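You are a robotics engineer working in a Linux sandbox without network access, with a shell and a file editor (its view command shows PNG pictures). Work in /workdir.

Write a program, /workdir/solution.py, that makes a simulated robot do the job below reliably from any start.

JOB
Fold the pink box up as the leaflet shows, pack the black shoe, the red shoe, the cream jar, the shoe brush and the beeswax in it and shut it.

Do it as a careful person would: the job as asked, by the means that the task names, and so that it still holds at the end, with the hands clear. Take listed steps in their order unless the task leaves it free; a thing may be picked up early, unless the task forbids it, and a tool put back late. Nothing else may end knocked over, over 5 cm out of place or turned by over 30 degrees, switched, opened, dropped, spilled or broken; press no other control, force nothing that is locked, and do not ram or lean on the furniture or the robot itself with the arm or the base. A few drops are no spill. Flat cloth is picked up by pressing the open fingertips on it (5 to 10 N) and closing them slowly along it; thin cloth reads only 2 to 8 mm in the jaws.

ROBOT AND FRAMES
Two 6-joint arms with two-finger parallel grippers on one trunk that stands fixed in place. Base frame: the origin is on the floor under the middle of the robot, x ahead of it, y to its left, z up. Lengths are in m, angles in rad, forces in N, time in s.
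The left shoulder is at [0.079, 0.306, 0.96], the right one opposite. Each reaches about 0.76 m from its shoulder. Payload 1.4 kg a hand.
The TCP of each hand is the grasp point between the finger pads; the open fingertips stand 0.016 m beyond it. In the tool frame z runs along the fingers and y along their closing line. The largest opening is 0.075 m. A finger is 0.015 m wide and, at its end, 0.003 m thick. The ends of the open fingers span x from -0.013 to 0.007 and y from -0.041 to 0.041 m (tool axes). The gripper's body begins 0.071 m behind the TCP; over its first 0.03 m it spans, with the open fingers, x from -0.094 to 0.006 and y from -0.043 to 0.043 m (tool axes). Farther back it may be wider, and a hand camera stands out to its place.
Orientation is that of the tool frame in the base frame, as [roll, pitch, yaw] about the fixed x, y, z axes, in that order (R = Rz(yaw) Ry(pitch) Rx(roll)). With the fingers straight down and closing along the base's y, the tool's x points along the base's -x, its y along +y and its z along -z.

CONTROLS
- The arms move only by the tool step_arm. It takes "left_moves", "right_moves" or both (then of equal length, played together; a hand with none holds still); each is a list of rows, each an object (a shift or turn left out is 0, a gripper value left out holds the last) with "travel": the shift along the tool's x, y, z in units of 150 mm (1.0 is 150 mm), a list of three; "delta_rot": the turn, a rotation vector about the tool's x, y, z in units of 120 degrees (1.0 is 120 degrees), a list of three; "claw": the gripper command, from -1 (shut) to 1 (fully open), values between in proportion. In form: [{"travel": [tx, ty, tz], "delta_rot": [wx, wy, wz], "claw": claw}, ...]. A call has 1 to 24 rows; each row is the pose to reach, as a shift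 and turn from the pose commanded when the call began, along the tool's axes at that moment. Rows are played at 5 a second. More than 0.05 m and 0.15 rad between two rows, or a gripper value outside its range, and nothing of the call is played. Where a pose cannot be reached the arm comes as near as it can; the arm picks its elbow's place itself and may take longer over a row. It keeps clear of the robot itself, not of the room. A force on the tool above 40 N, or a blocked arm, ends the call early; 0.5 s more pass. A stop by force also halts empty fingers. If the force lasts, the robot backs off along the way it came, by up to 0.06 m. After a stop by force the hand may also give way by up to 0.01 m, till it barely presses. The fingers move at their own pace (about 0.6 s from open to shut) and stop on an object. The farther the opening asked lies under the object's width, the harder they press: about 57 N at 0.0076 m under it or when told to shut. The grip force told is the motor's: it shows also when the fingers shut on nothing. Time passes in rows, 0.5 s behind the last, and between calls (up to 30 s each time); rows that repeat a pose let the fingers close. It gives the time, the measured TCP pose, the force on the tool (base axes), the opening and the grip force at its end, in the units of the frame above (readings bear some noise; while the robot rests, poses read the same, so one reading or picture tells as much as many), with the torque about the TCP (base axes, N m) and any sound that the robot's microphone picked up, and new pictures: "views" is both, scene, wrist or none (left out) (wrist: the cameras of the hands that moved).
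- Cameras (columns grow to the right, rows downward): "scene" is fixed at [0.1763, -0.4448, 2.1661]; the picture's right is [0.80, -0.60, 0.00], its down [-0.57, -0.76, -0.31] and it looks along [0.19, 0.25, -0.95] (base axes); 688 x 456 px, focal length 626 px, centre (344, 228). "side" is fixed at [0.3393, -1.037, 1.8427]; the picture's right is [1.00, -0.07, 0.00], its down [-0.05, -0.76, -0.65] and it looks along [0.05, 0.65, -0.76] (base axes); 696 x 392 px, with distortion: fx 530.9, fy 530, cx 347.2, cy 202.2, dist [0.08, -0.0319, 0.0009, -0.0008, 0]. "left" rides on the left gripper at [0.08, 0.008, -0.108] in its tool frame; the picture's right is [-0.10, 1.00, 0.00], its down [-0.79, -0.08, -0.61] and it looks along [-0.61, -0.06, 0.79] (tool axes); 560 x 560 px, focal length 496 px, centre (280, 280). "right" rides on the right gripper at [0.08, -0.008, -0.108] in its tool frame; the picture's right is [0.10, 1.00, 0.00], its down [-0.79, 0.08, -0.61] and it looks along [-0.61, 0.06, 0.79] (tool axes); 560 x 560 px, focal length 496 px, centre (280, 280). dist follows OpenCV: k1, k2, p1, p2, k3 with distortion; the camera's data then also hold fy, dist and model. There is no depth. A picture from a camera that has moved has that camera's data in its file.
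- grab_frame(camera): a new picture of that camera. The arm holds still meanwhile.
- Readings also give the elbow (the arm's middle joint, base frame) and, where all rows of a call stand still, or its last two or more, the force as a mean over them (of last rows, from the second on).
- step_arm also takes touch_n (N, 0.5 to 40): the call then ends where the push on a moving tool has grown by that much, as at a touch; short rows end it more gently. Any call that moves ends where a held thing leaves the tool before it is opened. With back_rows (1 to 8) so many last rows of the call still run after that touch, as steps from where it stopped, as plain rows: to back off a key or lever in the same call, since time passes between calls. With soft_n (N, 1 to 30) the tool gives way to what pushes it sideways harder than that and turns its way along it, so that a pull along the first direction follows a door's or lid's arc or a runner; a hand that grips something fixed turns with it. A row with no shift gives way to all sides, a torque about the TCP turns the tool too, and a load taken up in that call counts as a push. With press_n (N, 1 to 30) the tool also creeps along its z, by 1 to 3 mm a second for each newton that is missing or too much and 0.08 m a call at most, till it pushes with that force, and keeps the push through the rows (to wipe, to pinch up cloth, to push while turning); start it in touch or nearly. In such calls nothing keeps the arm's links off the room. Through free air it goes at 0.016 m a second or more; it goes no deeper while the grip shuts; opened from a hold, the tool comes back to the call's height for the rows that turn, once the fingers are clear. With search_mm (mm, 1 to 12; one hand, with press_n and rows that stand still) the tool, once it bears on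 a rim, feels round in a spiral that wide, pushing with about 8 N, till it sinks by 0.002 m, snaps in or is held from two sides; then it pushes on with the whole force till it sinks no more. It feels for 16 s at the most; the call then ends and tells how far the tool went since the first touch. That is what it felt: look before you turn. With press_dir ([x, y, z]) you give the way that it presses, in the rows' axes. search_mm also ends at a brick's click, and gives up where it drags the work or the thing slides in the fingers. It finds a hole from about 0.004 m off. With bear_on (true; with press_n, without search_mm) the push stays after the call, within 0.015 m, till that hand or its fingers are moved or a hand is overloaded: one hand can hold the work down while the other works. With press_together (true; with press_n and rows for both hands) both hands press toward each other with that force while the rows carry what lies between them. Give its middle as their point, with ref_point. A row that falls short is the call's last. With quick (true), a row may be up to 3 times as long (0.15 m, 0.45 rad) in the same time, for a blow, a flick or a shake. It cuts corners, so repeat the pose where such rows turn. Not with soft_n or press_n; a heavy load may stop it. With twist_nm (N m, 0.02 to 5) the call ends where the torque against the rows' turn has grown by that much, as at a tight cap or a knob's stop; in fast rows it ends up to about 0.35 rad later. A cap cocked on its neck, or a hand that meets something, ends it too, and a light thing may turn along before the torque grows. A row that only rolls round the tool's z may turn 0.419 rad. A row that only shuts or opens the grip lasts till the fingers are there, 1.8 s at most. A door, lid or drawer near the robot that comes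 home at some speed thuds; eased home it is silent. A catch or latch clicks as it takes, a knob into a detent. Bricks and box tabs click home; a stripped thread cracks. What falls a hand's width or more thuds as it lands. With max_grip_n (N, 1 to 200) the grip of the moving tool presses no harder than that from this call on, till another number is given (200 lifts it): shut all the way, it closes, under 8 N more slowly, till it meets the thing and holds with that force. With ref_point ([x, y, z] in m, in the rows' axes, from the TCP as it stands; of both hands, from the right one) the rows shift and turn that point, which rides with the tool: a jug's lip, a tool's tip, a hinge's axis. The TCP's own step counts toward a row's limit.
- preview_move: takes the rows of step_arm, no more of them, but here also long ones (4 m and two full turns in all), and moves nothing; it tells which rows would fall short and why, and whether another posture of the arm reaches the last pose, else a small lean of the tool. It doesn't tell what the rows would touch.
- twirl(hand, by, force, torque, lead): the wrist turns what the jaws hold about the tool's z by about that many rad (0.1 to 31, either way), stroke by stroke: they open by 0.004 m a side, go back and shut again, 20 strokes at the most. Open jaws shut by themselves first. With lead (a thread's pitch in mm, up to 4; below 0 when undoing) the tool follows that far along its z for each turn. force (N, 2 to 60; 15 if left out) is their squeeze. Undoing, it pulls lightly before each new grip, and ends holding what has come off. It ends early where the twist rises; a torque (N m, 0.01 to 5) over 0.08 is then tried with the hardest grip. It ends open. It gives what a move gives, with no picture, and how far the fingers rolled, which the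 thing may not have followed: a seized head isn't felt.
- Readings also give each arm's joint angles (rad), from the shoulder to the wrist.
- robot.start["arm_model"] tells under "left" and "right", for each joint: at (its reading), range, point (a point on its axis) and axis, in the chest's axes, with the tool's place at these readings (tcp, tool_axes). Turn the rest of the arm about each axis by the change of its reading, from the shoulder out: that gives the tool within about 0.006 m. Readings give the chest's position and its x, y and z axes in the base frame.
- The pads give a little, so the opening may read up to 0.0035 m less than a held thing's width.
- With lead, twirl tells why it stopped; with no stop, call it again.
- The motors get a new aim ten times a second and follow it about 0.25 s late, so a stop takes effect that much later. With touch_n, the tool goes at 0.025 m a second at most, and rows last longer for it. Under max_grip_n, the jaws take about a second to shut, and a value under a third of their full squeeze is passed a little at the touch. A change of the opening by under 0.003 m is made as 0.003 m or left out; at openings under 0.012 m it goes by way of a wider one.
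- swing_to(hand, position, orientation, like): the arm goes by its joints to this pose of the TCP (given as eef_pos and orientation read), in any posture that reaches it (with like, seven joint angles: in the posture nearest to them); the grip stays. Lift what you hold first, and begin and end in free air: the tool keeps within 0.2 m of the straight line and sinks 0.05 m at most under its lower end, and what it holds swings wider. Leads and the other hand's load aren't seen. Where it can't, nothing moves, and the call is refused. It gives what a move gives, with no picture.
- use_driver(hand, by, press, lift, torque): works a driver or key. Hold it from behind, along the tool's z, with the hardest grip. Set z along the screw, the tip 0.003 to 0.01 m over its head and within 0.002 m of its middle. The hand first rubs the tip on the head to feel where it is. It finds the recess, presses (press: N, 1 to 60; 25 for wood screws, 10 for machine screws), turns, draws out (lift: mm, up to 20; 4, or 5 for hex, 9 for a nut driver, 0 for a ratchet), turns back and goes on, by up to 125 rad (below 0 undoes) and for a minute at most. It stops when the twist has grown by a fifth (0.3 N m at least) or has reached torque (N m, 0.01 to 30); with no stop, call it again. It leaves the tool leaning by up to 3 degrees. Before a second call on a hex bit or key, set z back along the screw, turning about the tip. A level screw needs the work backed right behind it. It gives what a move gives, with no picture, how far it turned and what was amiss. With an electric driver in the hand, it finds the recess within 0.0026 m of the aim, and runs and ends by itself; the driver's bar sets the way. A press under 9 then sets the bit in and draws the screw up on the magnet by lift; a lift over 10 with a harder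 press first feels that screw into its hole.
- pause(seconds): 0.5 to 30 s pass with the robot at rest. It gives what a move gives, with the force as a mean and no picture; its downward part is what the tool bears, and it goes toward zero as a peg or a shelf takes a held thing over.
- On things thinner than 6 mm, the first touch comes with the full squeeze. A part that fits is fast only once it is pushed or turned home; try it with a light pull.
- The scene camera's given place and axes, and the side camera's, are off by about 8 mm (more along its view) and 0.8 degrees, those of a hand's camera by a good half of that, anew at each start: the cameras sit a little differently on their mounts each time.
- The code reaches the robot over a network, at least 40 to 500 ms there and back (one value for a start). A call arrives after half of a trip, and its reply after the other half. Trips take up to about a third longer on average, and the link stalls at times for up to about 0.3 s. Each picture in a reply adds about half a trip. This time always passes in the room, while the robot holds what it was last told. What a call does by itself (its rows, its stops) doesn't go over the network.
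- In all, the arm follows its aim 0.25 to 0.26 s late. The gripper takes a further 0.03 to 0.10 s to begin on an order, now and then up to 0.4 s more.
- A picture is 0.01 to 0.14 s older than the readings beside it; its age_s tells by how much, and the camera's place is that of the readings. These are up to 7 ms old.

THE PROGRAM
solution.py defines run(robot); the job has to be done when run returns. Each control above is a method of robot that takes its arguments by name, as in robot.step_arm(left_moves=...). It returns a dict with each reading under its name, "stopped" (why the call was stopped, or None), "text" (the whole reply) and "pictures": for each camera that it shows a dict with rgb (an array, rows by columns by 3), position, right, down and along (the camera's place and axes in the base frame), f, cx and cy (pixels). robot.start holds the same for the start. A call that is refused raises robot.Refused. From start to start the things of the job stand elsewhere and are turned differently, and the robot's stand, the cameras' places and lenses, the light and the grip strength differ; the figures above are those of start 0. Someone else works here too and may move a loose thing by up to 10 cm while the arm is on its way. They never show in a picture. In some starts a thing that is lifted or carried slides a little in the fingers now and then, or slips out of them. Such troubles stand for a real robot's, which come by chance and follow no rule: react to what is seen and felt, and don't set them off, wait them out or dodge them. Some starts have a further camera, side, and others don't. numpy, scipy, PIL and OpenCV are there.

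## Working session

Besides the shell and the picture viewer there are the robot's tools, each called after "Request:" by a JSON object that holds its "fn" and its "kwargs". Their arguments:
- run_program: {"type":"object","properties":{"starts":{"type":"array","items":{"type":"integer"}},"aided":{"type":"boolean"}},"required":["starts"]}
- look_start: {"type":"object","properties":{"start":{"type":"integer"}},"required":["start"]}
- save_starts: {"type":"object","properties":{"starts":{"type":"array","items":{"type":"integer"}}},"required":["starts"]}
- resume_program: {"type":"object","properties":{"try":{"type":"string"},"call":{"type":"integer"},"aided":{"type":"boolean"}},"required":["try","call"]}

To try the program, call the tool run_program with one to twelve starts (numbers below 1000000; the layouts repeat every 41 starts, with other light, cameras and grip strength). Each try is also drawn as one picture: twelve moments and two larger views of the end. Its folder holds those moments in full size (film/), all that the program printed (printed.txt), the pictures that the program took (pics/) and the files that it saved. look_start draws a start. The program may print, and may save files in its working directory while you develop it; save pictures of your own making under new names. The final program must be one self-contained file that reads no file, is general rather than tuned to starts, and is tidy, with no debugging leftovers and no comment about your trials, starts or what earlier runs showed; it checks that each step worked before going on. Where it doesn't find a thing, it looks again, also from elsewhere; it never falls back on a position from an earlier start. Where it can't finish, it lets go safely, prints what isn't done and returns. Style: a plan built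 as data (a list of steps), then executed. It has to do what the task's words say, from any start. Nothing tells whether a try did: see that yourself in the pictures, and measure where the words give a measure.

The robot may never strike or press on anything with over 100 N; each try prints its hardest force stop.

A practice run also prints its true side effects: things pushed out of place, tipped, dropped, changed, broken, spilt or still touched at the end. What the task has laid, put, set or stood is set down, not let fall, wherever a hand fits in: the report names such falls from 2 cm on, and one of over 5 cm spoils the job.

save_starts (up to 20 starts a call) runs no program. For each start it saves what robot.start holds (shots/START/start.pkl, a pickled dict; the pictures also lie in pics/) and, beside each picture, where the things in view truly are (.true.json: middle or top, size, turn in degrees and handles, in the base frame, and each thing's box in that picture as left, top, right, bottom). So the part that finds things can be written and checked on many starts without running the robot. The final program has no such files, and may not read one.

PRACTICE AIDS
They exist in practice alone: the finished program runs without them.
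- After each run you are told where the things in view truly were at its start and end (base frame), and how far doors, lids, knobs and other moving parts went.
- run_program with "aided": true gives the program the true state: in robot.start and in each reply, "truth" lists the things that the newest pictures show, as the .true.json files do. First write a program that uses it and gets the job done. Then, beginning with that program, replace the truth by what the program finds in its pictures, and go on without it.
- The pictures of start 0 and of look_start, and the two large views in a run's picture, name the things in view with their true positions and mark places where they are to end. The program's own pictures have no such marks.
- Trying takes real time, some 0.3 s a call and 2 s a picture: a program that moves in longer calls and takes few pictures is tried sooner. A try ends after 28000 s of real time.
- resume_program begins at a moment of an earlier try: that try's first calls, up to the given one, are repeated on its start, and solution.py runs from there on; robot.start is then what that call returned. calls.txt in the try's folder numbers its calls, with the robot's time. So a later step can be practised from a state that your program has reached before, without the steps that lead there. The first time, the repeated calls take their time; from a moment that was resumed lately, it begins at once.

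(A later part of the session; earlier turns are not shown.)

```bash
cd /workdir && cat src/g_fold.py
```

```text
# ---------------------------------------------------------------- folding

def check_box(cell, hands, *ways):
    """Make sure from close by, else from above, that the box has not been moved, and let the ways follow it."""
    world, before = cell.world, cell.world.box()
    world.doubt_box(2, 0.7)
    seen = any(world.see_box(cell.look(hand)) > 0.6 for hand in hands) or world.see_box(cell.look("scene")) > 0.5
    print("  check", hands, seen, apart(world.box(), before))  #D
    expect(seen and (apart(world.box(), before) < (12, 4)).all(), "the box is not where it was")
    for way in ways:
        way.follow(before, world.box())


def take_hold(hold):
    hold.arm.move(hold.at(45), hold.at(28))
    hold.arm.settle(1.5)
    hold.arm.move(hold.at(8), hold.at(3), hold.at(0), *[hold.at(0, 1)] * 3, step=10)
    show("hold", hold)
    expect(length(hold.miss()) < 12 and hold.arm.gap() > 1, "the hand did not get hold of the box")


def let_go(hold):
    hold.arm.move(*[hold.at(0)] * 3, hold.at(15), hold.at(60), step=15)


def take_places(cell, way, hold=None):
    """Bring the working hand over its place, and let the other one hold the box."""
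    park(cell, OTHER[way.arm.hand])
    travel(way.arm, Pose(way.outline()[0].tool, OPEN))
    if hold:
        travel(hold.arm, hold.at(60))
        check_box(cell, [hold.arm.hand, way.arm.hand], way, hold)
        take_hold(hold)
    check_box(cell, [way.arm.hand] + ([hold.arm.hand] if hold else []), way)


@contextlib.contextmanager
def in_place(cell, way, hold=None):
    take_places(cell, way, hold)
    yield way.arm
    if hold:
        let_go(hold)
    park(cell, OTHER[way.arm.hand])


def swept(angles, name, *stages, without=()):
    """The box's points at all stages of a crease's turn."""
    fixed = set(PANELS) - set(family(name))
    return np.concatenate([surface(angles, without)] + [surface({**angles, name: stage}, fixed) for stage in stages])


class SideStroke(Finger):
    """The outer finger's pad lifts a side wall by its edge."""

    WIDTH, YIELD, FIRM, LEAN, GAP = 41.1, 5.7, 11.0, 4.0, 74.0

    def beside(self, height, force=(0, 0), off=5.0):
        return self.at(self.WIDTH + off, height - CARD / 2, self.LEAN, self.GAP, force)

    def along_arc(self, angle, rest, overlap, most):
        """The pose with the wall at an angle, its edge so far up the pad, and the force that this takes."""
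        need = self.YIELD * np.clip((angle - rest) / (18 + 0.4 * rest), 0, 1)
        inward = min(most, max(need, 2.0) / max(sin(angle), 0.01))
        lift = (need - inward * sin(angle)) / max(cos(angle), 0.3)
        x, z = self.WIDTH * cos(angle) + CARD / 2 * sin(angle), self.WIDTH * sin(angle) - CARD / 2 * cos(angle)
        return self.at(x, z - overlap, self.LEAN, self.GAP, (-inward, lift))

    def outline(self):
        return [self.beside(60), self.along_arc(0, 0, 0, self.FIRM), self.along_arc(24, 0, 0, self.FIRM),
                self.along_arc(45, 5, 3, 8), self.along_arc(70, 5, 3, 8)]


def lift_side_ways(angles, name):
    frame, outward = crease_frame(angles, name), np.sign(CREASE[name][0, 3])
    strokes = [SideStroke(frame, sense, pitch) for sense in (1, -1) for pitch in (-30, -20, -10, 0, 10, 20)]
    holding = holds([(-outward * x, 0) for x in (20, 45, 70)], (-35, -15, 0, 15, 35), (2 * outward, 0, -23))
    return [(Ways(strokes, surface(angles, family(name))), Ways(holding, swept(angles, name, 70)))]


def touch_table(finger, above, down):
    """Set the fingertip on the table, and take the height read there for the table's."""
    finger.arm.move(above)
    finger.arm.settle()
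    finger.arm.move(Pose(down.tool, down.gap, at=down.at), down, step=5)
    if -1.5 < finger.miss()[2] < 5:
        finger.frame = shift(z=finger.miss()[2]) @ finger.frame


def meet_edge(stroke, force):
    """Push the finger against the flap's edge, and take the place where it stops for the edge's. Tells if it does stop."""
    touch_table(stroke, stroke.beside(10), stroke.beside(0, (0, -2)))
    stroke.arm.move(stroke.beside(0, (-3, -3), 0), stroke.beside(0, (-force, -2), 0), step=6)
    if length(stroke.miss()[:2]) > 16:
        return False
    stroke.frame = shift(*np.clip(stroke.miss()[:2], -10, 10)) @ stroke.frame
    stroke.arm.move(stroke.beside(0, (-force, -2), 0), step=6)
    show("anch", stroke)
    return True


def lift_side(cell, name, stroke, hold):
    """A first, short stroke leaves the edge a little off the table, so that the second gets under it."""
    with in_place(cell, stroke, hold) as arm:
        frame = stroke.frame
        cell.world.set_angle(name, 0, 15)
        for angle in range(10, 39, 4) if meet_edge(stroke, stroke.FIRM) else ():
            arm.move(stroke.along_arc(angle, 0, 0, stroke.FIRM), step=3)
            show(angle, stroke)
            if stroke.push()[0] > -6:
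                arm.move(stroke.at(10, 30, stroke.LEAN, stroke.GAP))
            if stroke.place()[1] > stroke.WIDTH * sin(23) - CARD / 2:
                break
        stroke.frame = frame
        arm.move(stroke.beside(12), step=12)
        if not meet_edge(stroke, 8):
            arm.move(stroke.beside(0))
        arm.move(*[stroke.along_arc(angle, 5, 3, 8) for angle in range(10, 71, 5)], step=3)
        show("up", stroke)
        lifted = stroke.push()[0] < -2.5
        stroke.frame = frame
        arm.move(stroke.at(stroke.place()[0], 35, stroke.LEAN, stroke.GAP), stroke.beside(35), stroke.beside(60), step=10)
        expect(lifted, f"the {name} slipped off the finger")
        cell.world.set_angle(name, 43, 5)


class Clamp(Finger):
    """The jaws take a raised flap from its free edge and turn it round its crease; the table holds the rest flat."""

    RADIUS, PEAK = 18.0, 152.0

    def around(self, angle, inner=0.0, outer=0.0, back=0.0, press=0.0):
        """The tool in line with the flap at an angle, the pads so far to its inner and outer side."""
        radius = self.RADIUS + back
        return self.at(radius * cos(angle) + outer * sin(angle), radius * sin(angle) - outer * cos(angle),
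                       90 - angle, inner + outer, (0, -press))

    def outline(self):
        return [self.around(75, 8, 32, 60), self.around(75, 8, 32), self.around(110), self.around(self.PEAK, press=3)]


def bend_side_ways(angles, name):
    frame = crease_frame(angles, name)
    clamps = [Clamp(frame, sense, pitch) for sense in (1, -1) for pitch in (-40, -30, -20, -10, 0, 10, 20)]
    return [(Ways(clamps, surface(angles, family(name))), None)]


def bend_side(cell, name, clamp):
    with in_place(cell, clamp) as arm:
        arm.move(clamp.around(75, 8, 32, 60), clamp.around(75, 8, 32, 30))
        arm.settle(1.5)
        arm.move(clamp.around(75, 8, 32))
        show("astride", clamp)
        cell.world.set_angle(name, 0, 30)
        arm.move(*[clamp.around(75, 8, outer) for outer in (24, 16, 8)], *[clamp.around(75, half, half) for half in (4, 0, 0, 0)])
        show("clamped", clamp)
        expect(arm.squeeze(), f"the {name} is not between the jaws")
        arm.move(*[clamp.around(angle, press=3) for angle in np.linspace(80, clamp.PEAK, 12)], turn=7)
        expect(arm.squeeze(), f"the {name} slipped from the jaws")
        cell.call("pause", seconds=7)
        show("over", clamp)
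        arm.move(*[clamp.around(angle) for angle in range(135, 84, -10)])
        arm.move(*[clamp.around(85, 12, 12)] * 3, clamp.around(85, 12, 12, 60))
        show("rel", clamp)
        for crease in family(name):
            cell.world.set_angle(crease, 85 if crease == name else -13, 4)


def mix(before, after, share):
    return {name: angle + (after[name] - angle) * share for name, angle in before.items()}


class Grip(Way):
    """The jaws take a flap and lead it from where it stands over a peak, and back to where it will rest.

    With no pitch the tool points at the crease, else partly along it. To spare the wrist it may start rolled ahead
    of the flap, which the jaws then bring round as they shut.
    """

    def __init__(self, name, stages, sense, pitch, ahead, spot, play):
        self.name, self.spot, self.pitch, self.sense, self.ahead, self.play = name, spot, pitch, sense, ahead, play
        self.start, self.peak, self.rest = stages
        self.taken = {**self.start, name: self.start[name] + ahead}
        self.turn = rz(pitch) @ pose_of(np.c_[(0, sense, 0), (0, 0, -sense), (-1, 0, 0)])
        self.frame, self.cost = np.eye(4), ahead / 15

    def at(self, angles, play=0.0, back=0.0):
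        lead, pivot = max(self.taken[self.name] - angles[self.name], 0), 8 * cos(self.pitch)
        flap = self.frame @ crease_frame(angles, self.name) @ ry(-angles[self.name]) @ shift(*self.spot)
        return Pose(flap @ shift(pivot) @ ry(-lead) @ shift(-pivot) @ self.turn @ shift(z=-TIP - back), 2 * play + 0.5 * lead)

    def through(self, before, after, count):
        return [self.at(mix(before, after, share)) for share in np.linspace(0, 1, count)]

    def outline(self):
        return [self.at(self.start, self.play, 50), self.at(self.start, self.play), *self.through(self.taken, self.peak, 4),
                self.at(self.rest, 10, 50)]


def grip_ways(angles, name, peak, places, play, touched, holding, held=()):
    """Ways to grip a flap at places given as (pitch, spot), and to hold the box meanwhile."""
    peak = {**angles, **peak}
    rest = {**mix(peak, angles, 0.6), name: 0.635 * (peak[name] - 11)}
    grips = [Grip(name, (angles, peak, rest), sense, pitch, ahead, spot, play)
             for sense in (1, -1) for pitch, spot in places for ahead in (0, 25, 50)]
    stages = [mix(angles, peak, share) for share in (0, 0, 0, 1 / 3, 2 / 3, 1)] + [rest]
    return [(Ways(grips, [surface(stage, touched) for stage in stages]),
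             Ways(holding, np.concatenate([surface(stage, held) for stage in stages[2:6]])))]


def ear_ways(angles, name):
    outward, up = np.sign(CREASE[name][0, 3]), np.sign(crease_frame(angles, name)[2, 1])
    places = [(up * pitch, (33 - 6 * cos(pitch), up)) for pitch in (60, 75, 90, 105, 120)]
    spots = [(-outward * x, y) for x, y in ((65, 0), (80, 175), (0, 200), (70, -125))]
    side = PANELS[name][0]
    return grip_ways({**angles, side: 88}, name, {name: 153}, places, 17, (name, side), holds(spots, (-45, 0, 45, 90), (0, 0, -8)))


def wing_ways(angles, name):
    up = np.sign(CREASE[name][0, 3])
    places = [(up * pitch, (16 + 8 * sin(pitch), up * 18 * sin(pitch))) for pitch in (20, 40, 55, 70, 85)]
    return grip_ways(angles, name, {name: 150, "back wall": min(angles["back wall"], 30)}, places, 13, [name], front_pinches(-75, -40, 0, 40, 75), FRONT)


def flap_ways(angles, name):
    places = [(pitch, (15 + 6 * abs(sin(pitch)), 85 * np.sign(pitch) * (abs(pitch) > 35))) for pitch in range(-75, 76, 15)]
    return grip_ways(angles, name, {name: 118, "back wall": min(angles["back wall"], 20)}, places, 13, [name], front_pinches(-75, -40, 0, 40, 75), FRONT)


def turn_flap(cell, name, grip, hold):
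    with in_place(cell, grip, hold) as arm:
        arm.move(*[grip.at(grip.start, grip.play, 50)] * 2, grip.at(grip.start, grip.play, 30))
        arm.settle(1.5)
        arm.move(*[grip.at(grip.start, play) for play in (grip.play, 9, 4)], *grip.through(grip.start, grip.taken, 5),
                 *[grip.at(grip.taken)] * 3, step=10)
        show("clamped", grip)
        expect(arm.squeeze(), f"the {name} is not between the jaws")
        cell.world.set_angle(name, 40, 20)
        arm.move(*grip.through(grip.taken, grip.peak, 12), turn=7)
        expect(arm.squeeze(), f"the {name} slipped from the jaws")
        cell.call("pause", seconds=5)
        show("over", grip)
        arm.move(*grip.through(grip.peak, grip.rest, 6), *[grip.at(grip.rest, 10)] * 2, grip.at(grip.rest, 10, 50), turn=7)
        show("rel", grip)
        for crease in lineage(name):
            cell.world.set_angle(crease, grip.rest[crease], 5)


class Roll(Finger):
    """The inner fingertip lifts the front wall by the inner wall's edge, pushes it over and presses it down inside."""

    WIDTH, TORQUE, BACK, GAP, LEAN = 87.6, 270.0, 2.7, 55.0, -2.0
    TOP, TOP_WIDTH = 41.1, 6.6

    def tip(self, x, z, force=(0, 0), gap=GAP, lean=LEAN):
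        return self.at(x, z, lean, gap, force, inner=True)

    def beside(self, height, force=(0, 0), off=5.0):
        return self.tip(self.WIDTH + self.BACK + off, height - CARD / 2, force)

    def rising(self, angle, overlap, rest=None, peak=45):
        """The three panels rise as one, their edge so far up the finger's back; rest is where they spring back to."""
        need = np.interp(angle, (0, 22, 40, 85), (0, 300, 310, 220)) / self.WIDTH
        inward = min(8.0, max(need, 2.0) / max(sin(angle), 0.01))
        if rest:
            need *= np.clip((angle - rest) / (peak - rest), 0, 1)
            inward = need / sin(angle)
        lift = (need - inward * sin(angle)) / max(cos(angle), 0.3)
        x, z = self.WIDTH * cos(angle) + CARD / 2 * sin(angle), self.WIDTH * sin(angle) - CARD / 2 * cos(angle)
        return self.tip(x + self.BACK + 0.17 * overlap, z - overlap, (-inward, lift))

    def tipping(self, angle, overlap):
        """The front wall stands against the sides, and the inner wall tips over by an angle."""
        radius = self.WIDTH - self.TOP - overlap
        along, across = np.array([-sin(angle), cos(angle)]), np.array([-cos(angle), -sin(angle)])
        x, z = (self.BACK, self.TOP) + radius * along - CARD / 2 * across
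        force = np.interp(angle, (0, 28, 90), (0, 255, 210)) / radius
        ease = np.interp(angle, (45, 80), (0, 1))
        return self.tip(x + 2 * ease, z, (1.3 * ease - force * cos(angle), -force * sin(angle)))

    def astride(self, gap, z, press=0.0):
        """The jaws lie round the doubled wall."""
        return self.tip(-4.5 - max(gap - 9, 0) / 2, z, (0, -press), gap, 0)

    def outline(self):
        return [self.beside(60), self.rising(0, 0), self.rising(45, 3), self.tipping(28, 8), self.tipping(60, 8),
                self.tip(-30, 31, (1, -10), 42, 0), self.tip(-8, 5, (0, -22), 0, 0)]


def roll_ways(angles, name):
    frame = crease_frame(angles, name)
    rolls = [Roll(frame, sense, pitch) for sense in (1, -1) for pitch in (-30, -20, -10, 0, 10, 20)]
    holding = holds([(x, 45) for x in (-35, 0, 35)], (70, 90, 110), (0, -3, -22))
    return [(Ways(rolls, surface(angles, FRONT)), Ways(holding, swept(angles, name, 90)))]


def loosen_front(roll):
    """Each stroke leaves the edge higher, so that the next gets farther under it."""
    arm, frame = roll.arm, roll.frame
    meet_edge(roll, 7)
    arm.move(*[roll.rising(angle, 0) for angle in (6, 12, 18, 20, 18, 12, 6)], roll.beside(4, (-2, 0), 0), roll.beside(4), step=4)
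    show("rel", roll)
    roll.frame = frame
    meet_edge(roll, 5)
    arm.move(*[roll.rising(angle, 3) for angle in range(5, 46, 5)], step=5)
    show(45, roll)
    expect(roll.push()[0] < -1.5, "the front wall slipped off the finger")
    arm.move(*[roll.rising(angle, 3, 20) for angle in range(40, 9, -10)], step=10)


def raise_front(roll, rest):
    """Stand the front wall up from the angle at which it rests, and tip the inner wall over."""
    arm = roll.arm
    arm.move(roll.beside(6), step=10)
    arm.move(*[roll.rising(angle, 9, rest, rest + 22) for angle in (*range(12, 61, 4), *range(65, 96, 5))], step=8)
    show(95, roll)
    for last in range(30, 91, 15):
        arm.move(*[roll.tipping(angle, 9) for angle in (last - 10, last - 5, last)], step=5)
        show(("tip", last), roll)
        expect(length(roll.push()) > 3, "the inner wall slipped off the finger")


def latch_front(cell, roll):
    """Press the inner wall down, pinch it home, and push it down under a light grip till its tabs click."""
    arm, clicks = roll.arm, cell.clicks
    for x, z, force in ((-30, 36, 8), (-30, 31, 10), (-28, 25, 10), (-26, 19, 9), (-23, 13, 7), (-23, 13, 10), (-23, 13, 13)):
        arm.move(roll.tip(x, z, (1, -force), 42, 0), step=4)
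        show(("down", z), roll)
        if roll.place()[1] < 17:
            break
    for gap in (26, 20, 14):
        arm.move(*[roll.tip(1.5 - gap, 10, (0, 0), gap, 0)] * 2, step=4)
    for grip in (15, 13, 16, 14, 18, 12):
        with contextlib.suppress(Stuck):
            if arm.gap() > 10:
                arm.move(*[roll.astride(0, 10)] * 6, *[roll.astride(0, 5, 22)] * 4, step=4, max_grip_n=200)
                show("pinched", roll)
            if cell.clicks < clicks + 2:
                arm.move(*[roll.astride(0, 10)] * 2, *[roll.astride(20, 13)] * 4, step=4)
                arm.move(*[roll.astride(0, 13)] * 8, step=4, max_grip_n=grip)
                arm.move(*[roll.astride(0, 5, 22)] * 4, step=4)
                show(("pushed", grip, arm.reading("grasp_force")), roll)
        if cell.clicks >= clicks + 2:
            for crease, angle in (("front wall", 90), ("wall top", 80), ("inner wall", 100)):
                cell.world.set_angle(crease, angle, 0.05)
            break
    arm.move(roll.astride(0, 6), *[roll.astride(28, 8)] * 4, step=4, max_grip_n=200)
    expect(cell.clicks >= clicks + 2, "the inner wall's tabs did not click into their slots")
    arm.move(roll.astride(28, 70))
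    show("rel", roll)


def roll_front(cell, name, roll, hold):
    rest = cell.world.angle(name)
    with in_place(cell, roll, hold):
        cell.world.set_angle(name, 20, 30)
        if rest < 14:
            loosen_front(roll)
        raise_front(roll, max(rest, 18))
        latch_front(cell, roll)


class LidStroke(Finger):
    """The back of the shut fingers goes under the edge of the lid's flap and raises lid and back wall."""

    WIDTH, TILT, MOST = 201.5, 8.0, 96.0

    def beside(self, height):
        return self.at(self.WIDTH + 12, height, 30, 0.0)

    def under(self, angle, rest=0.0):
        """The edge lies on the fingers' back at an angle; rest is where the lid springs back to."""
        need, overlap = np.interp(angle, (rest, rest + 26, 100), (0, 260, 220)) / self.WIDTH, 20.0
        lean, slant = np.interp(angle, (20, 80), (30, 10)), max(angle, 35)
        x = self.WIDTH * cos(angle) + 6 - overlap * sin(lean)
        return self.at(x, self.WIDTH * sin(angle) - overlap * cos(lean), lean, 0.0, (-need * cos(90 - slant), need * sin(90 - slant)))

    def outline(self):
        return [self.beside(70), self.beside(3)] + [self.under(angle) for angle in (10, 35, 60, 80, self.MOST)]


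def raise_lid_ways(angles, name):
    frame = crease_frame(angles, name)
    strokes = [LidStroke(frame, sense, pitch, along) for sense in (1, -1) for pitch in (-30, -15, 0, 15) for along in (-60, 0, 60)]
    return [(Ways(strokes, surface(angles, family(name))),
             Ways(front_pinches(-60, 0, 60, height=15), swept({**angles, "lid": 22}, name, 20, 45, 70, 86, without=FRONT)))]


def raise_lid(cell, name, stroke, hold):
    """The holding hand tips the box, so that the lid's edge comes off the table."""
    with in_place(cell, stroke, hold) as arm:
        toe = hold.frame @ shift(y=-72.2)
        hold.arm.move(hold.at(0, 1).moved(toe @ rx(stroke.TILT) @ inverse(toe)), turn=2)
        show("tilt", hold)
        arm.move(*[stroke.beside(70)] * 2, stroke.beside(25))
        arm.settle(1.5)
        arm.move(stroke.beside(3), stroke.under(7), step=8)
        show("under", stroke)
        cell.world.set_angle(name, 0, 30)
        arm.move(*[stroke.under(angle) for angle in range(10, 35, 4)], step=10)
        show(34, stroke)
        expect(stroke.push()[0] < -0.7, "the fingers did not get under the lid")
        hold.arm.move(hold.at(0, 1), turn=2)
        arm.move(*[stroke.under(angle) for angle in np.arange(36, stroke.MOST + 1, 4)], step=16)
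        show("top", stroke)
        cell.call("pause", seconds=3)
        arm.move(*[stroke.under(angle, 54) for angle in range(92, 41, -5)], step=20)
        arm.move(Pose(shift(z=50) @ arm.goal.tool))
        show("back", stroke)
        cell.world.set_angle(name, 42, 15)
        cell.world.set_angle("lid", 1, 2)
```

```bash
cd /workdir && cat src/k_run.py src/c_arm.py
```

```text
# ---------------------------------------------------------------- the plan

EASY, POOR, PATIENCE = 12.5, 4.0, 8         # scores of ways, and setbacks that one stage may have


class Fold:
    """A step that turns a crease, and maybe others along with it, to some angle at least. It may need another step first."""

    def __init__(self, name, ways, act, least, after=None, along=()):
        self.name, self.ways, self.act, self.least, self.after, self.creases = name, ways, act, least, after, (name, *along)

    def done(self, cell):
        return min(map(cell.world.angle, self.creases)) >= self.least

    def ready(self, cell):
        return self.after is None or self.after.done(cell)

    def planner(self, cell):
        return functools.partial(arrange, cell, self.ways(cell.world.angles(), self.name))

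    def perform(self, cell, ways):
        make_room(cell, Space(cell, [], [pose for way in ways for pose in way.outline()]))
        self.act(cell, self.name, *ways)
        survey(cell)
        expect(self.done(cell), f"the {self.name} did not stay folded")


class Pack:
    """A step that puts a thing into the box. One that lies out of easy reach is brought nearer first."""

    def __init__(self, name):
        self.name = name

    def done(self, cell):
        return self.name in cell.packed

    def ready(self, cell):
        return self.name in cell.things

    def planner(self, cell):
        if not self.ready(cell):
            return lambda box, least: (least, [])
        transfers = Transfers(cell, self.name, cell.obstacles(self.name))
        inside = np.r_[surface(cell.world.angles()), cell.contents()]
        handy = transfers.easy or self.name in cell.put_aside
        nearer = functools.cache(lambda: ways_aside(cell, self.name, Space(cell, [])))

        def plan(box, least):
            score, ways = transfers.best(slots(cell, self.name, box)[0], np.r_[cell.fixtures, apply(box, inside)], least, 12)
            return (score, ways) if (score > EASY and not transfers.allowance) or handy or not nearer() else (EASY, nearer())

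        return plan

    def perform(self, cell, ways):
        transfer(cell, self.name, *ways)
        survey(cell)


class Calibrate:
    """A step that gives an arm its bearings, and with it the camera over the table."""

    def __init__(self, hand):
        self.hand = hand

    def done(self, cell):
        return cell.arms[self.hand].calibrated

    def perform(self, cell):
        survey(cell, surroundings=True)
        calibrate(cell, self.hand)
        survey(cell, surroundings=True)


def setbacks_at(cell, box):
    return sum((apart(box, other) < (35, 20)).all() for other in cell.setbacks)


def choose_station(cell, planners):
    """The pose of the box at which the open steps are easiest, allowing for what it takes to get it there."""
    here, points = cell.world.box(), surface(cell.world.angles(), lowest=0)[::2]
    things = [cKDTree(apply(pose, thing_points(name))) for name, pose in cell.things.items()]
    routes, best = Routes(cell), [-np.inf, None]

    def cost(box):
        way, overhang = apart(box, here), -cell.inside_table(apply(box, SLABS["base"])).min()
        in_the_way = sum(thing.query(apply(box, points), distance_upper_bound=30)[0].min() < 30 for thing in things)
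        moving = 0.15 + way[0] / 1000 + way[1] / 300 + 0.1 * in_the_way
        lid_away = max(box[0, 1], 0)
        return moving * (box is not here) + max(overhang, 0) / 300 + 0.5 * lid_away + 0.15 * setbacks_at(cell, box) ** 2

    def consider(boxes):
        for its_cost, box in sorted(zip(map(cost, boxes), boxes), key=lambda option: option[0]):
            worth, feasible = len(planners) - its_cost, False
            for step, planner in planners.items():
                if worth <= best[0]:
                    break
                score, ways = planner(box, POOR)
                worth -= 1 - min((score - POOR) / 12, 1) ** 2
                feasible |= bool(ways) and step.ready(cell)
            else:
                if feasible and worth > best[0] and (box is here or routes.to(box) is not None):
                    best[:] = worth, box

    def with_room(places):
        boxes = box_at(*places.T)
        return list(boxes[box_room(cell, boxes) > 15])

    consider([here] + with_room(grid(range(300, 501, 40), range(-120, 121, 60), range(-180, 180, 30))))
    if best[0] < 0.35:
        consider(with_room(grid(range(260, 521, 20), range(-240, 241, 40), range(-180, 180, 15))))
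    for steps in ((20, 30, 15), (10, 15, 7.5)):
        if best[1] is not None and best[1] is not here:
            consider(with_room(place_of(best[1]) + grid(*[(-each, 0, each) for each in steps])))
    expect(best[1] is not None, "there is no place for the box at which the arms can go on")
    print("== station", place_of(best[1]), "%.2f" % best[0])  #D
    return best[1]


def in_turn(cell, steps):
    steps[0].perform(cell)


def easiest_first(cell, steps):
    """Do one of a stage's open steps, after moving the box if none is easy where it is."""
    def best_here():
        options = [(*planner(cell.world.box(), 0.0), step) for step, planner in planners.items() if step.ready(cell)]
        return max(options, key=lambda option: min(option[0], EASY + 4), default=(0, [], None))

    planners, cell.station = {step: step.planner(cell) for step in steps}, cell.world.box()
    score, ways, step = best_here()
    if score < EASY or setbacks_at(cell, cell.station) > 1:
        cell.station = choose_station(cell, planners)
        bring_box(cell, cell.station)
        planners = {step: step.planner(cell) for step in steps}
        score, ways, step = best_here()
    expect(ways, "the arms cannot reach what is to be done")
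    note(step, score, ways)  #D
    step.perform(cell, ways)


LIFTS = [Fold(f"{end} side", lift_side_ways, lift_side, 25) for end in ENDS]
PLAN = [
    ("calibrate the arms", in_turn, [Calibrate(hand) for hand in HANDS]),
    ("fold up the sides", easiest_first, LIFTS + [Fold(lift.name, bend_side_ways, bend_side, 72, after=lift) for lift in LIFTS]),
    ("fold the four ears in", easiest_first,
     [Fold(f"{end} {which} ear", ear_ways, turn_flap, 70) for which in ("front", "back") for end in ENDS]),
    ("fold the front wall up, over and into its slots", easiest_first, [Fold("front wall", roll_ways, roll_front, 75, along=["inner wall"])]),
    ("raise the back wall with the lid", easiest_first, [Fold("back wall", raise_lid_ways, raise_lid, 20)]),
    ("fold the lid's wings in", easiest_first, [Fold(f"{end} wing", wing_ways, turn_flap, 75) for end in ENDS]),
    ("fold the lid's flap in", easiest_first, [Fold("lid flap", flap_ways, turn_flap, 45)]),
    ("pack the things", easiest_first, [Pack(name) for name in THINGS]),
    ("shut the lid", easiest_first, [Fold("lid", shut_ways, shut_lid, 80, along=["back wall"])]),
]


def finish(cell, advance, steps):
    """Work at a stage till all its steps are seen to be done, or patience runs out. Tells which."""
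    cell.setbacks, troubles = [], (Stuck, cell.robot.Refused)
    for _ in range(len(steps) + PATIENCE):
        if all(step.done(cell) for step in steps):
            break
        try:
            advance(cell, [step for step in steps if not step.done(cell)])
        except troubles as trouble:
            print("Setback:", trouble)
            cell.setbacks.append(cell.station)
            withdraw(cell)
            with contextlib.suppress(*troubles):
                survey(cell)
    return all(step.done(cell) for step in steps)


def run(robot):
    cell = Cell(robot)
    cell = begin(robot)  #D
    for index, (title, advance, steps) in enumerate(PLAN):
        if skip(cell, index, title): continue  #D
        if not finish(cell, advance, steps):
            withdraw(cell)
            print("Not done:", "; ".join(stage[0] for stage in PLAN[index:]))
            return
    print("The box is folded, packed and shut.")


# ---------------------------------------------------------------- arms

class Pose:
    """Where the tool is to be: its true pose, the jaws' opening and the force it exerts at a point of the tool."""

    def __init__(self, tool, gap=None, force=(0, 0, 0), at=(0, 0, TIP)):
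        self.tool, self.gap = tool, gap
        self.force, self.at = np.array(force, float), np.array(at, float)

    def toward(self, other, share):
        gap = None if other.gap is None else self.gap + (other.gap - self.gap) * share
        at = other.at if other.force.any() else self.at
        return Pose(blend(self.tool, other.tool, share), gap, self.force + (other.force - self.force) * share, at)

    def moved(self, frame):
        return Pose(frame @ self.tool, self.gap, self.force @ frame[:3, :3].T, self.at)

    def point(self, tool=None):
        return apply(self.tool if tool is None else tool, self.at[..., None, :])[..., 0, :]

    def __getitem__(self, index):
        return Pose(self.tool[index], self.gap[index], self.force[index], self.at[index])


def stack(poses):
    """Many poses as one that holds arrays."""
    return Pose(*(np.array([getattr(pose, name) for pose in poses], float) for name in ("tool", "gap", "force", "at")))


class Arm:
    """One arm, steered in true poses: its calibration, give under load and friction are made up for."""

    def __init__(self, cell, hand):
        self.cell, self.hand, self.calibrated, self.load, self.sent = cell, hand, False, None, []
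        self.goal = Pose(np.eye(4), self.gap())
        self.resume()

    def reading(self, name):
        return self.cell.readings[f"{self.hand}_{name}"]

    def read_pose(self):
        return pose_of(Rotation.from_euler("xyz", self.reading("orientation")).as_matrix(),
                       np.array(self.reading("eef_pos")) * 1000)

    def joints(self):
        return solve(self.hand, self.read_pose())

    def gap(self):
        return self.reading("finger_gap") * 1000

    def force(self):
        return np.array(self.reading("ft_force"))

    def bent_joints(self):
        """The joint angles with the links' bend under their weight and under the force asked for."""
        q = self.joints()
        frames = links(self.hand, q)
        return q + sag(frames) - LOAD_FLEX * torques(frames, self.goal.point(frames[6]), self.goal.force)

    def tool(self):
        world = self.cell.world
        return world.stand(self.hand) @ forward(self.hand, self.bent_joints() + world.offsets(self.hand))

    def push(self):
        """The force that the tool exerts, from how far its joints give way."""
        q = self.joints()
        frames = links(self.hand, q)
        give = (torques(frames, self.goal.point(frames[6]), np.eye(3)) / STIFFNESS).T
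        return np.linalg.lstsq(give, self.command - self.trail - self.trim - q, rcond=None)[0]

    def plan(self, pose):
        """The readings to expect at a pose, the command that gives them, and the margin to the arm's limits."""
        q = solve(self.hand, inverse(self.cell.world.stand(self.hand)) @ pose.tool)
        frames = links(self.hand, q)
        load = torques(frames, pose.point(frames[6]), pose.force)
        expected = q - self.cell.world.offsets(self.hand) - sag(frames) + LOAD_FLEX * load
        command = expected + load / STIFFNESS
        return expected, command, np.minimum(slack(q), slack(command))

    def swing(self, pose):
        """Go by the joints to a pose in free air."""
        _, command, margin = self.plan(pose)
        expect(margin > 0, f"the {self.hand} arm cannot reach its place")
        target, sign = forward(self.hand, command), -SIDE[self.hand]
        like = [sign * command[0], command[1], 0.0, command[2] + np.pi / 2, command[3],
                np.pi / 2 - sign * command[4], sign * command[5]]
        self.cell.call("swing_to", hand=self.hand, position=(target[:3, 3] / 1000).tolist(),
                       orientation=Rotation.from_matrix(target[:3, :3]).as_euler("xyz").tolist(),
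                       like=[float(angle) for angle in like])
        self.start_from(pose.tool, command)
        if pose.gap is not None and abs(pose.gap - self.goal.gap) > 0.5:
            self.move(pose)

    def row_count(self, before, after, step, turn):
        """How many rows the way between two poses takes."""
        _, commands, margins = self.plan(stack([before, after]))
        expect(margins[1] > min(margins[0], 0) - 1, f"the {self.hand} arm cannot reach its place")
        way = inverse(forward(self.hand, commands[0])) @ forward(self.hand, commands[1])
        return int(max(length(way[:3, 3]) / step, length(turn_of(way)) / turn)) + 1

    def encode(self, rows):
        """The rows of one call of step_arm; each joint is led by as much as its friction holds it back."""
        origin, moves, self.sent = inverse(forward(self.hand, self.command)), [], []
        for pose, aim in zip(rows, self.plan(stack(rows))[1]):
            self.trail = np.clip(self.trail + 2 * (aim - self.aim), -FRICTION, FRICTION)
            self.goal, self.aim = pose, aim
            self.command = np.clip(aim + self.trail + self.trim, LOW + 0.003, HIGH - 0.003)
            self.sent.append((self.goal, self.aim, self.trail, self.command))
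            way = origin @ forward(self.hand, self.command)
            moves.append({"travel": (way[:3, 3] / 150).tolist(), "delta_rot": (turn_of(way) / 120).tolist(),
                          "claw": float(np.clip(2 * pose.gap / OPEN - 1, -1, 1))})
        return moves

    def fell_short(self, row, by):
        """Go on from the row with which a call ended, at a little less than was asked."""
        self.goal, self.aim, self.trail, self.command = self.sent[row - 1]
        self.astray += by

    def move(self, *poses, **options):
        self.cell.move({self: poses}, **options)

    def settle(self, within=0.8):
        """Trim the command in free air till the fingertips stand where they should."""
        for _ in range(4):
            miss = inverse(self.goal.tool) @ self.tool()
            if np.linalg.norm(apply(miss, (0, 0, TIP)) - (0, 0, TIP)) < within and np.linalg.norm(turn_of(miss)) < 0.5:
                return
            error = self.plan(self.goal)[0] - self.joints()
            self.trail = np.clip(self.trail + 4 * error, -FRICTION, FRICTION)
            self.trim = np.clip(self.trim + 0.7 * error, -0.012, 0.012)
            self.move(self.goal)

    def squeeze(self):
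        """Shut the jaws anew till they lie flat on the card: they stop short on a flap that gives way. Tells if they hold it."""
        for _ in range(3):
            if self.gap() > 2.6:
                self.move(*[Pose(self.goal.tool, 13.0, self.goal.force, self.goal.at)] * 2, *[self.goal] * 4)
                print("  squeezed", self.gap())  #D
        return 1 < self.gap() < 6

    def start_from(self, tool, command):
        self.goal, self.command, self.aim = Pose(tool, self.goal.gap), command, command
        self.trail, self.trim, self.astray = np.zeros(6), np.zeros(6), 0.0

    def resume(self):
        """Take the arm's measured place as its command, after a call that was stopped."""
        self.goal = Pose(self.goal.tool, self.goal.gap)
        self.start_from(self.tool(), self.joints())


class Cell:
    """The robot, its latest readings and what is known of its surroundings."""

    def __init__(self, robot):
        self.robot, self.readings = robot, robot.start
        self.world = World()
        self.near_edge, self.left_edge = 0.0, 1000.0
        self.fixtures, self.things, self.packed, self.put_aside = NOTHING, {}, {}, set()
        self.clicks, self.station, self.setbacks = 0, self.world.box(), []
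        self.arms = {hand: Arm(self, hand) for hand in HANDS}

    def inside_table(self, points):
        return np.minimum(points[..., 0] - self.near_edge, self.left_edge - points[..., 1])

    def contents(self):
        """Points on the packed things, in the box's frame."""
        return np.concatenate([NOTHING] + [apply(pose, thing_points(name)) for name, pose in self.packed.items()])

    def loose_points(self, without=None):
        return np.concatenate([NOTHING] + [apply(pose, thing_points(name)) for name, pose in self.things.items() if name != without])

    def obstacles(self, without=None):
        """Points on all that stands on the table."""
        box = apply(self.world.box(), np.r_[surface(self.world.angles()), self.contents()])
        return np.r_[self.fixtures, box, self.loose_points(without)]

    def call(self, name, **arguments):
        reply = getattr(self.robot, name)(**arguments)
        if "left_eef_pos" in reply:
            self.readings = reply
        self.clicks += sum(line.count("click") for line in reply["text"].splitlines() if line.startswith("heard"))
        return reply

    def move(self, ways, step=25.0, turn=6.0, holding=False, **options):
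        """Move one arm, or both in step, through poses. A slip from the jaws is a fault only while holding."""
        rows = {arm: [arm.goal] for arm in ways}
        for poses in zip(*ways.values()):
            ends = {arm: Pose(pose.tool, rows[arm][-1].gap if pose.gap is None else pose.gap, pose.force, pose.at)
                    for arm, pose in zip(ways, poses)}
            count = max(arm.row_count(rows[arm][-1], end, step, turn) for arm, end in ends.items())
            for arm, end in ends.items():
                rows[arm] += [rows[arm][-1].toward(end, (i + 1) / count) for i in range(count)]
        first, count = 1, len(next(iter(rows.values())))
        while first < count:
            kept = {arm: [arm.goal] * count for arm in self.arms.values()}
            reply = self.call("step_arm", **{f"{arm.hand}_moves": arm.encode(way[first:first + 24]) for arm, way in rows.items()}, **options)
            if reply["stopped"]:
                for arm in kept:
                    arm.resume()
                row = re.search(r"stopped in row (\d+)", reply["text"])
                expect(row and "left the tool" in reply["stopped"] and not holding, f"a move was stopped ({reply['stopped']})")
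                return self.move({arm: way[first + int(row[1]) - 1:] for arm, way in {**kept, **rows}.items()}, step, turn, **options)
            short = re.search(r"out of reach\D*(\d+).*short by ([\d.]+) m and ([\d.]+) rad", reply["text"])
            for arm in rows if short else ():
                arm.fell_short(int(short[1]), 1000 * float(short[2]) + 200 * float(short[3]))
            expect(not short or max(arm.astray for arm in rows) < 14, "an arm cannot follow its way")
            first += int(short[1]) if short else 24

    def look(self, camera):
        """A picture, taken when the arm that carries the camera has come to rest."""
        arm, corners = self.arms.get(camera), np.diag([150, 150, 1])
        for _ in range(6 if arm else 0):
            before = apply(arm.read_pose(), corners)
            self.call("pause", seconds=0.5)
            if length(apply(arm.read_pose(), corners) - before).max() < 1.5:
                break
        return View(camera, self.call("grab_frame", camera=camera)["pictures"][camera], arm)
```

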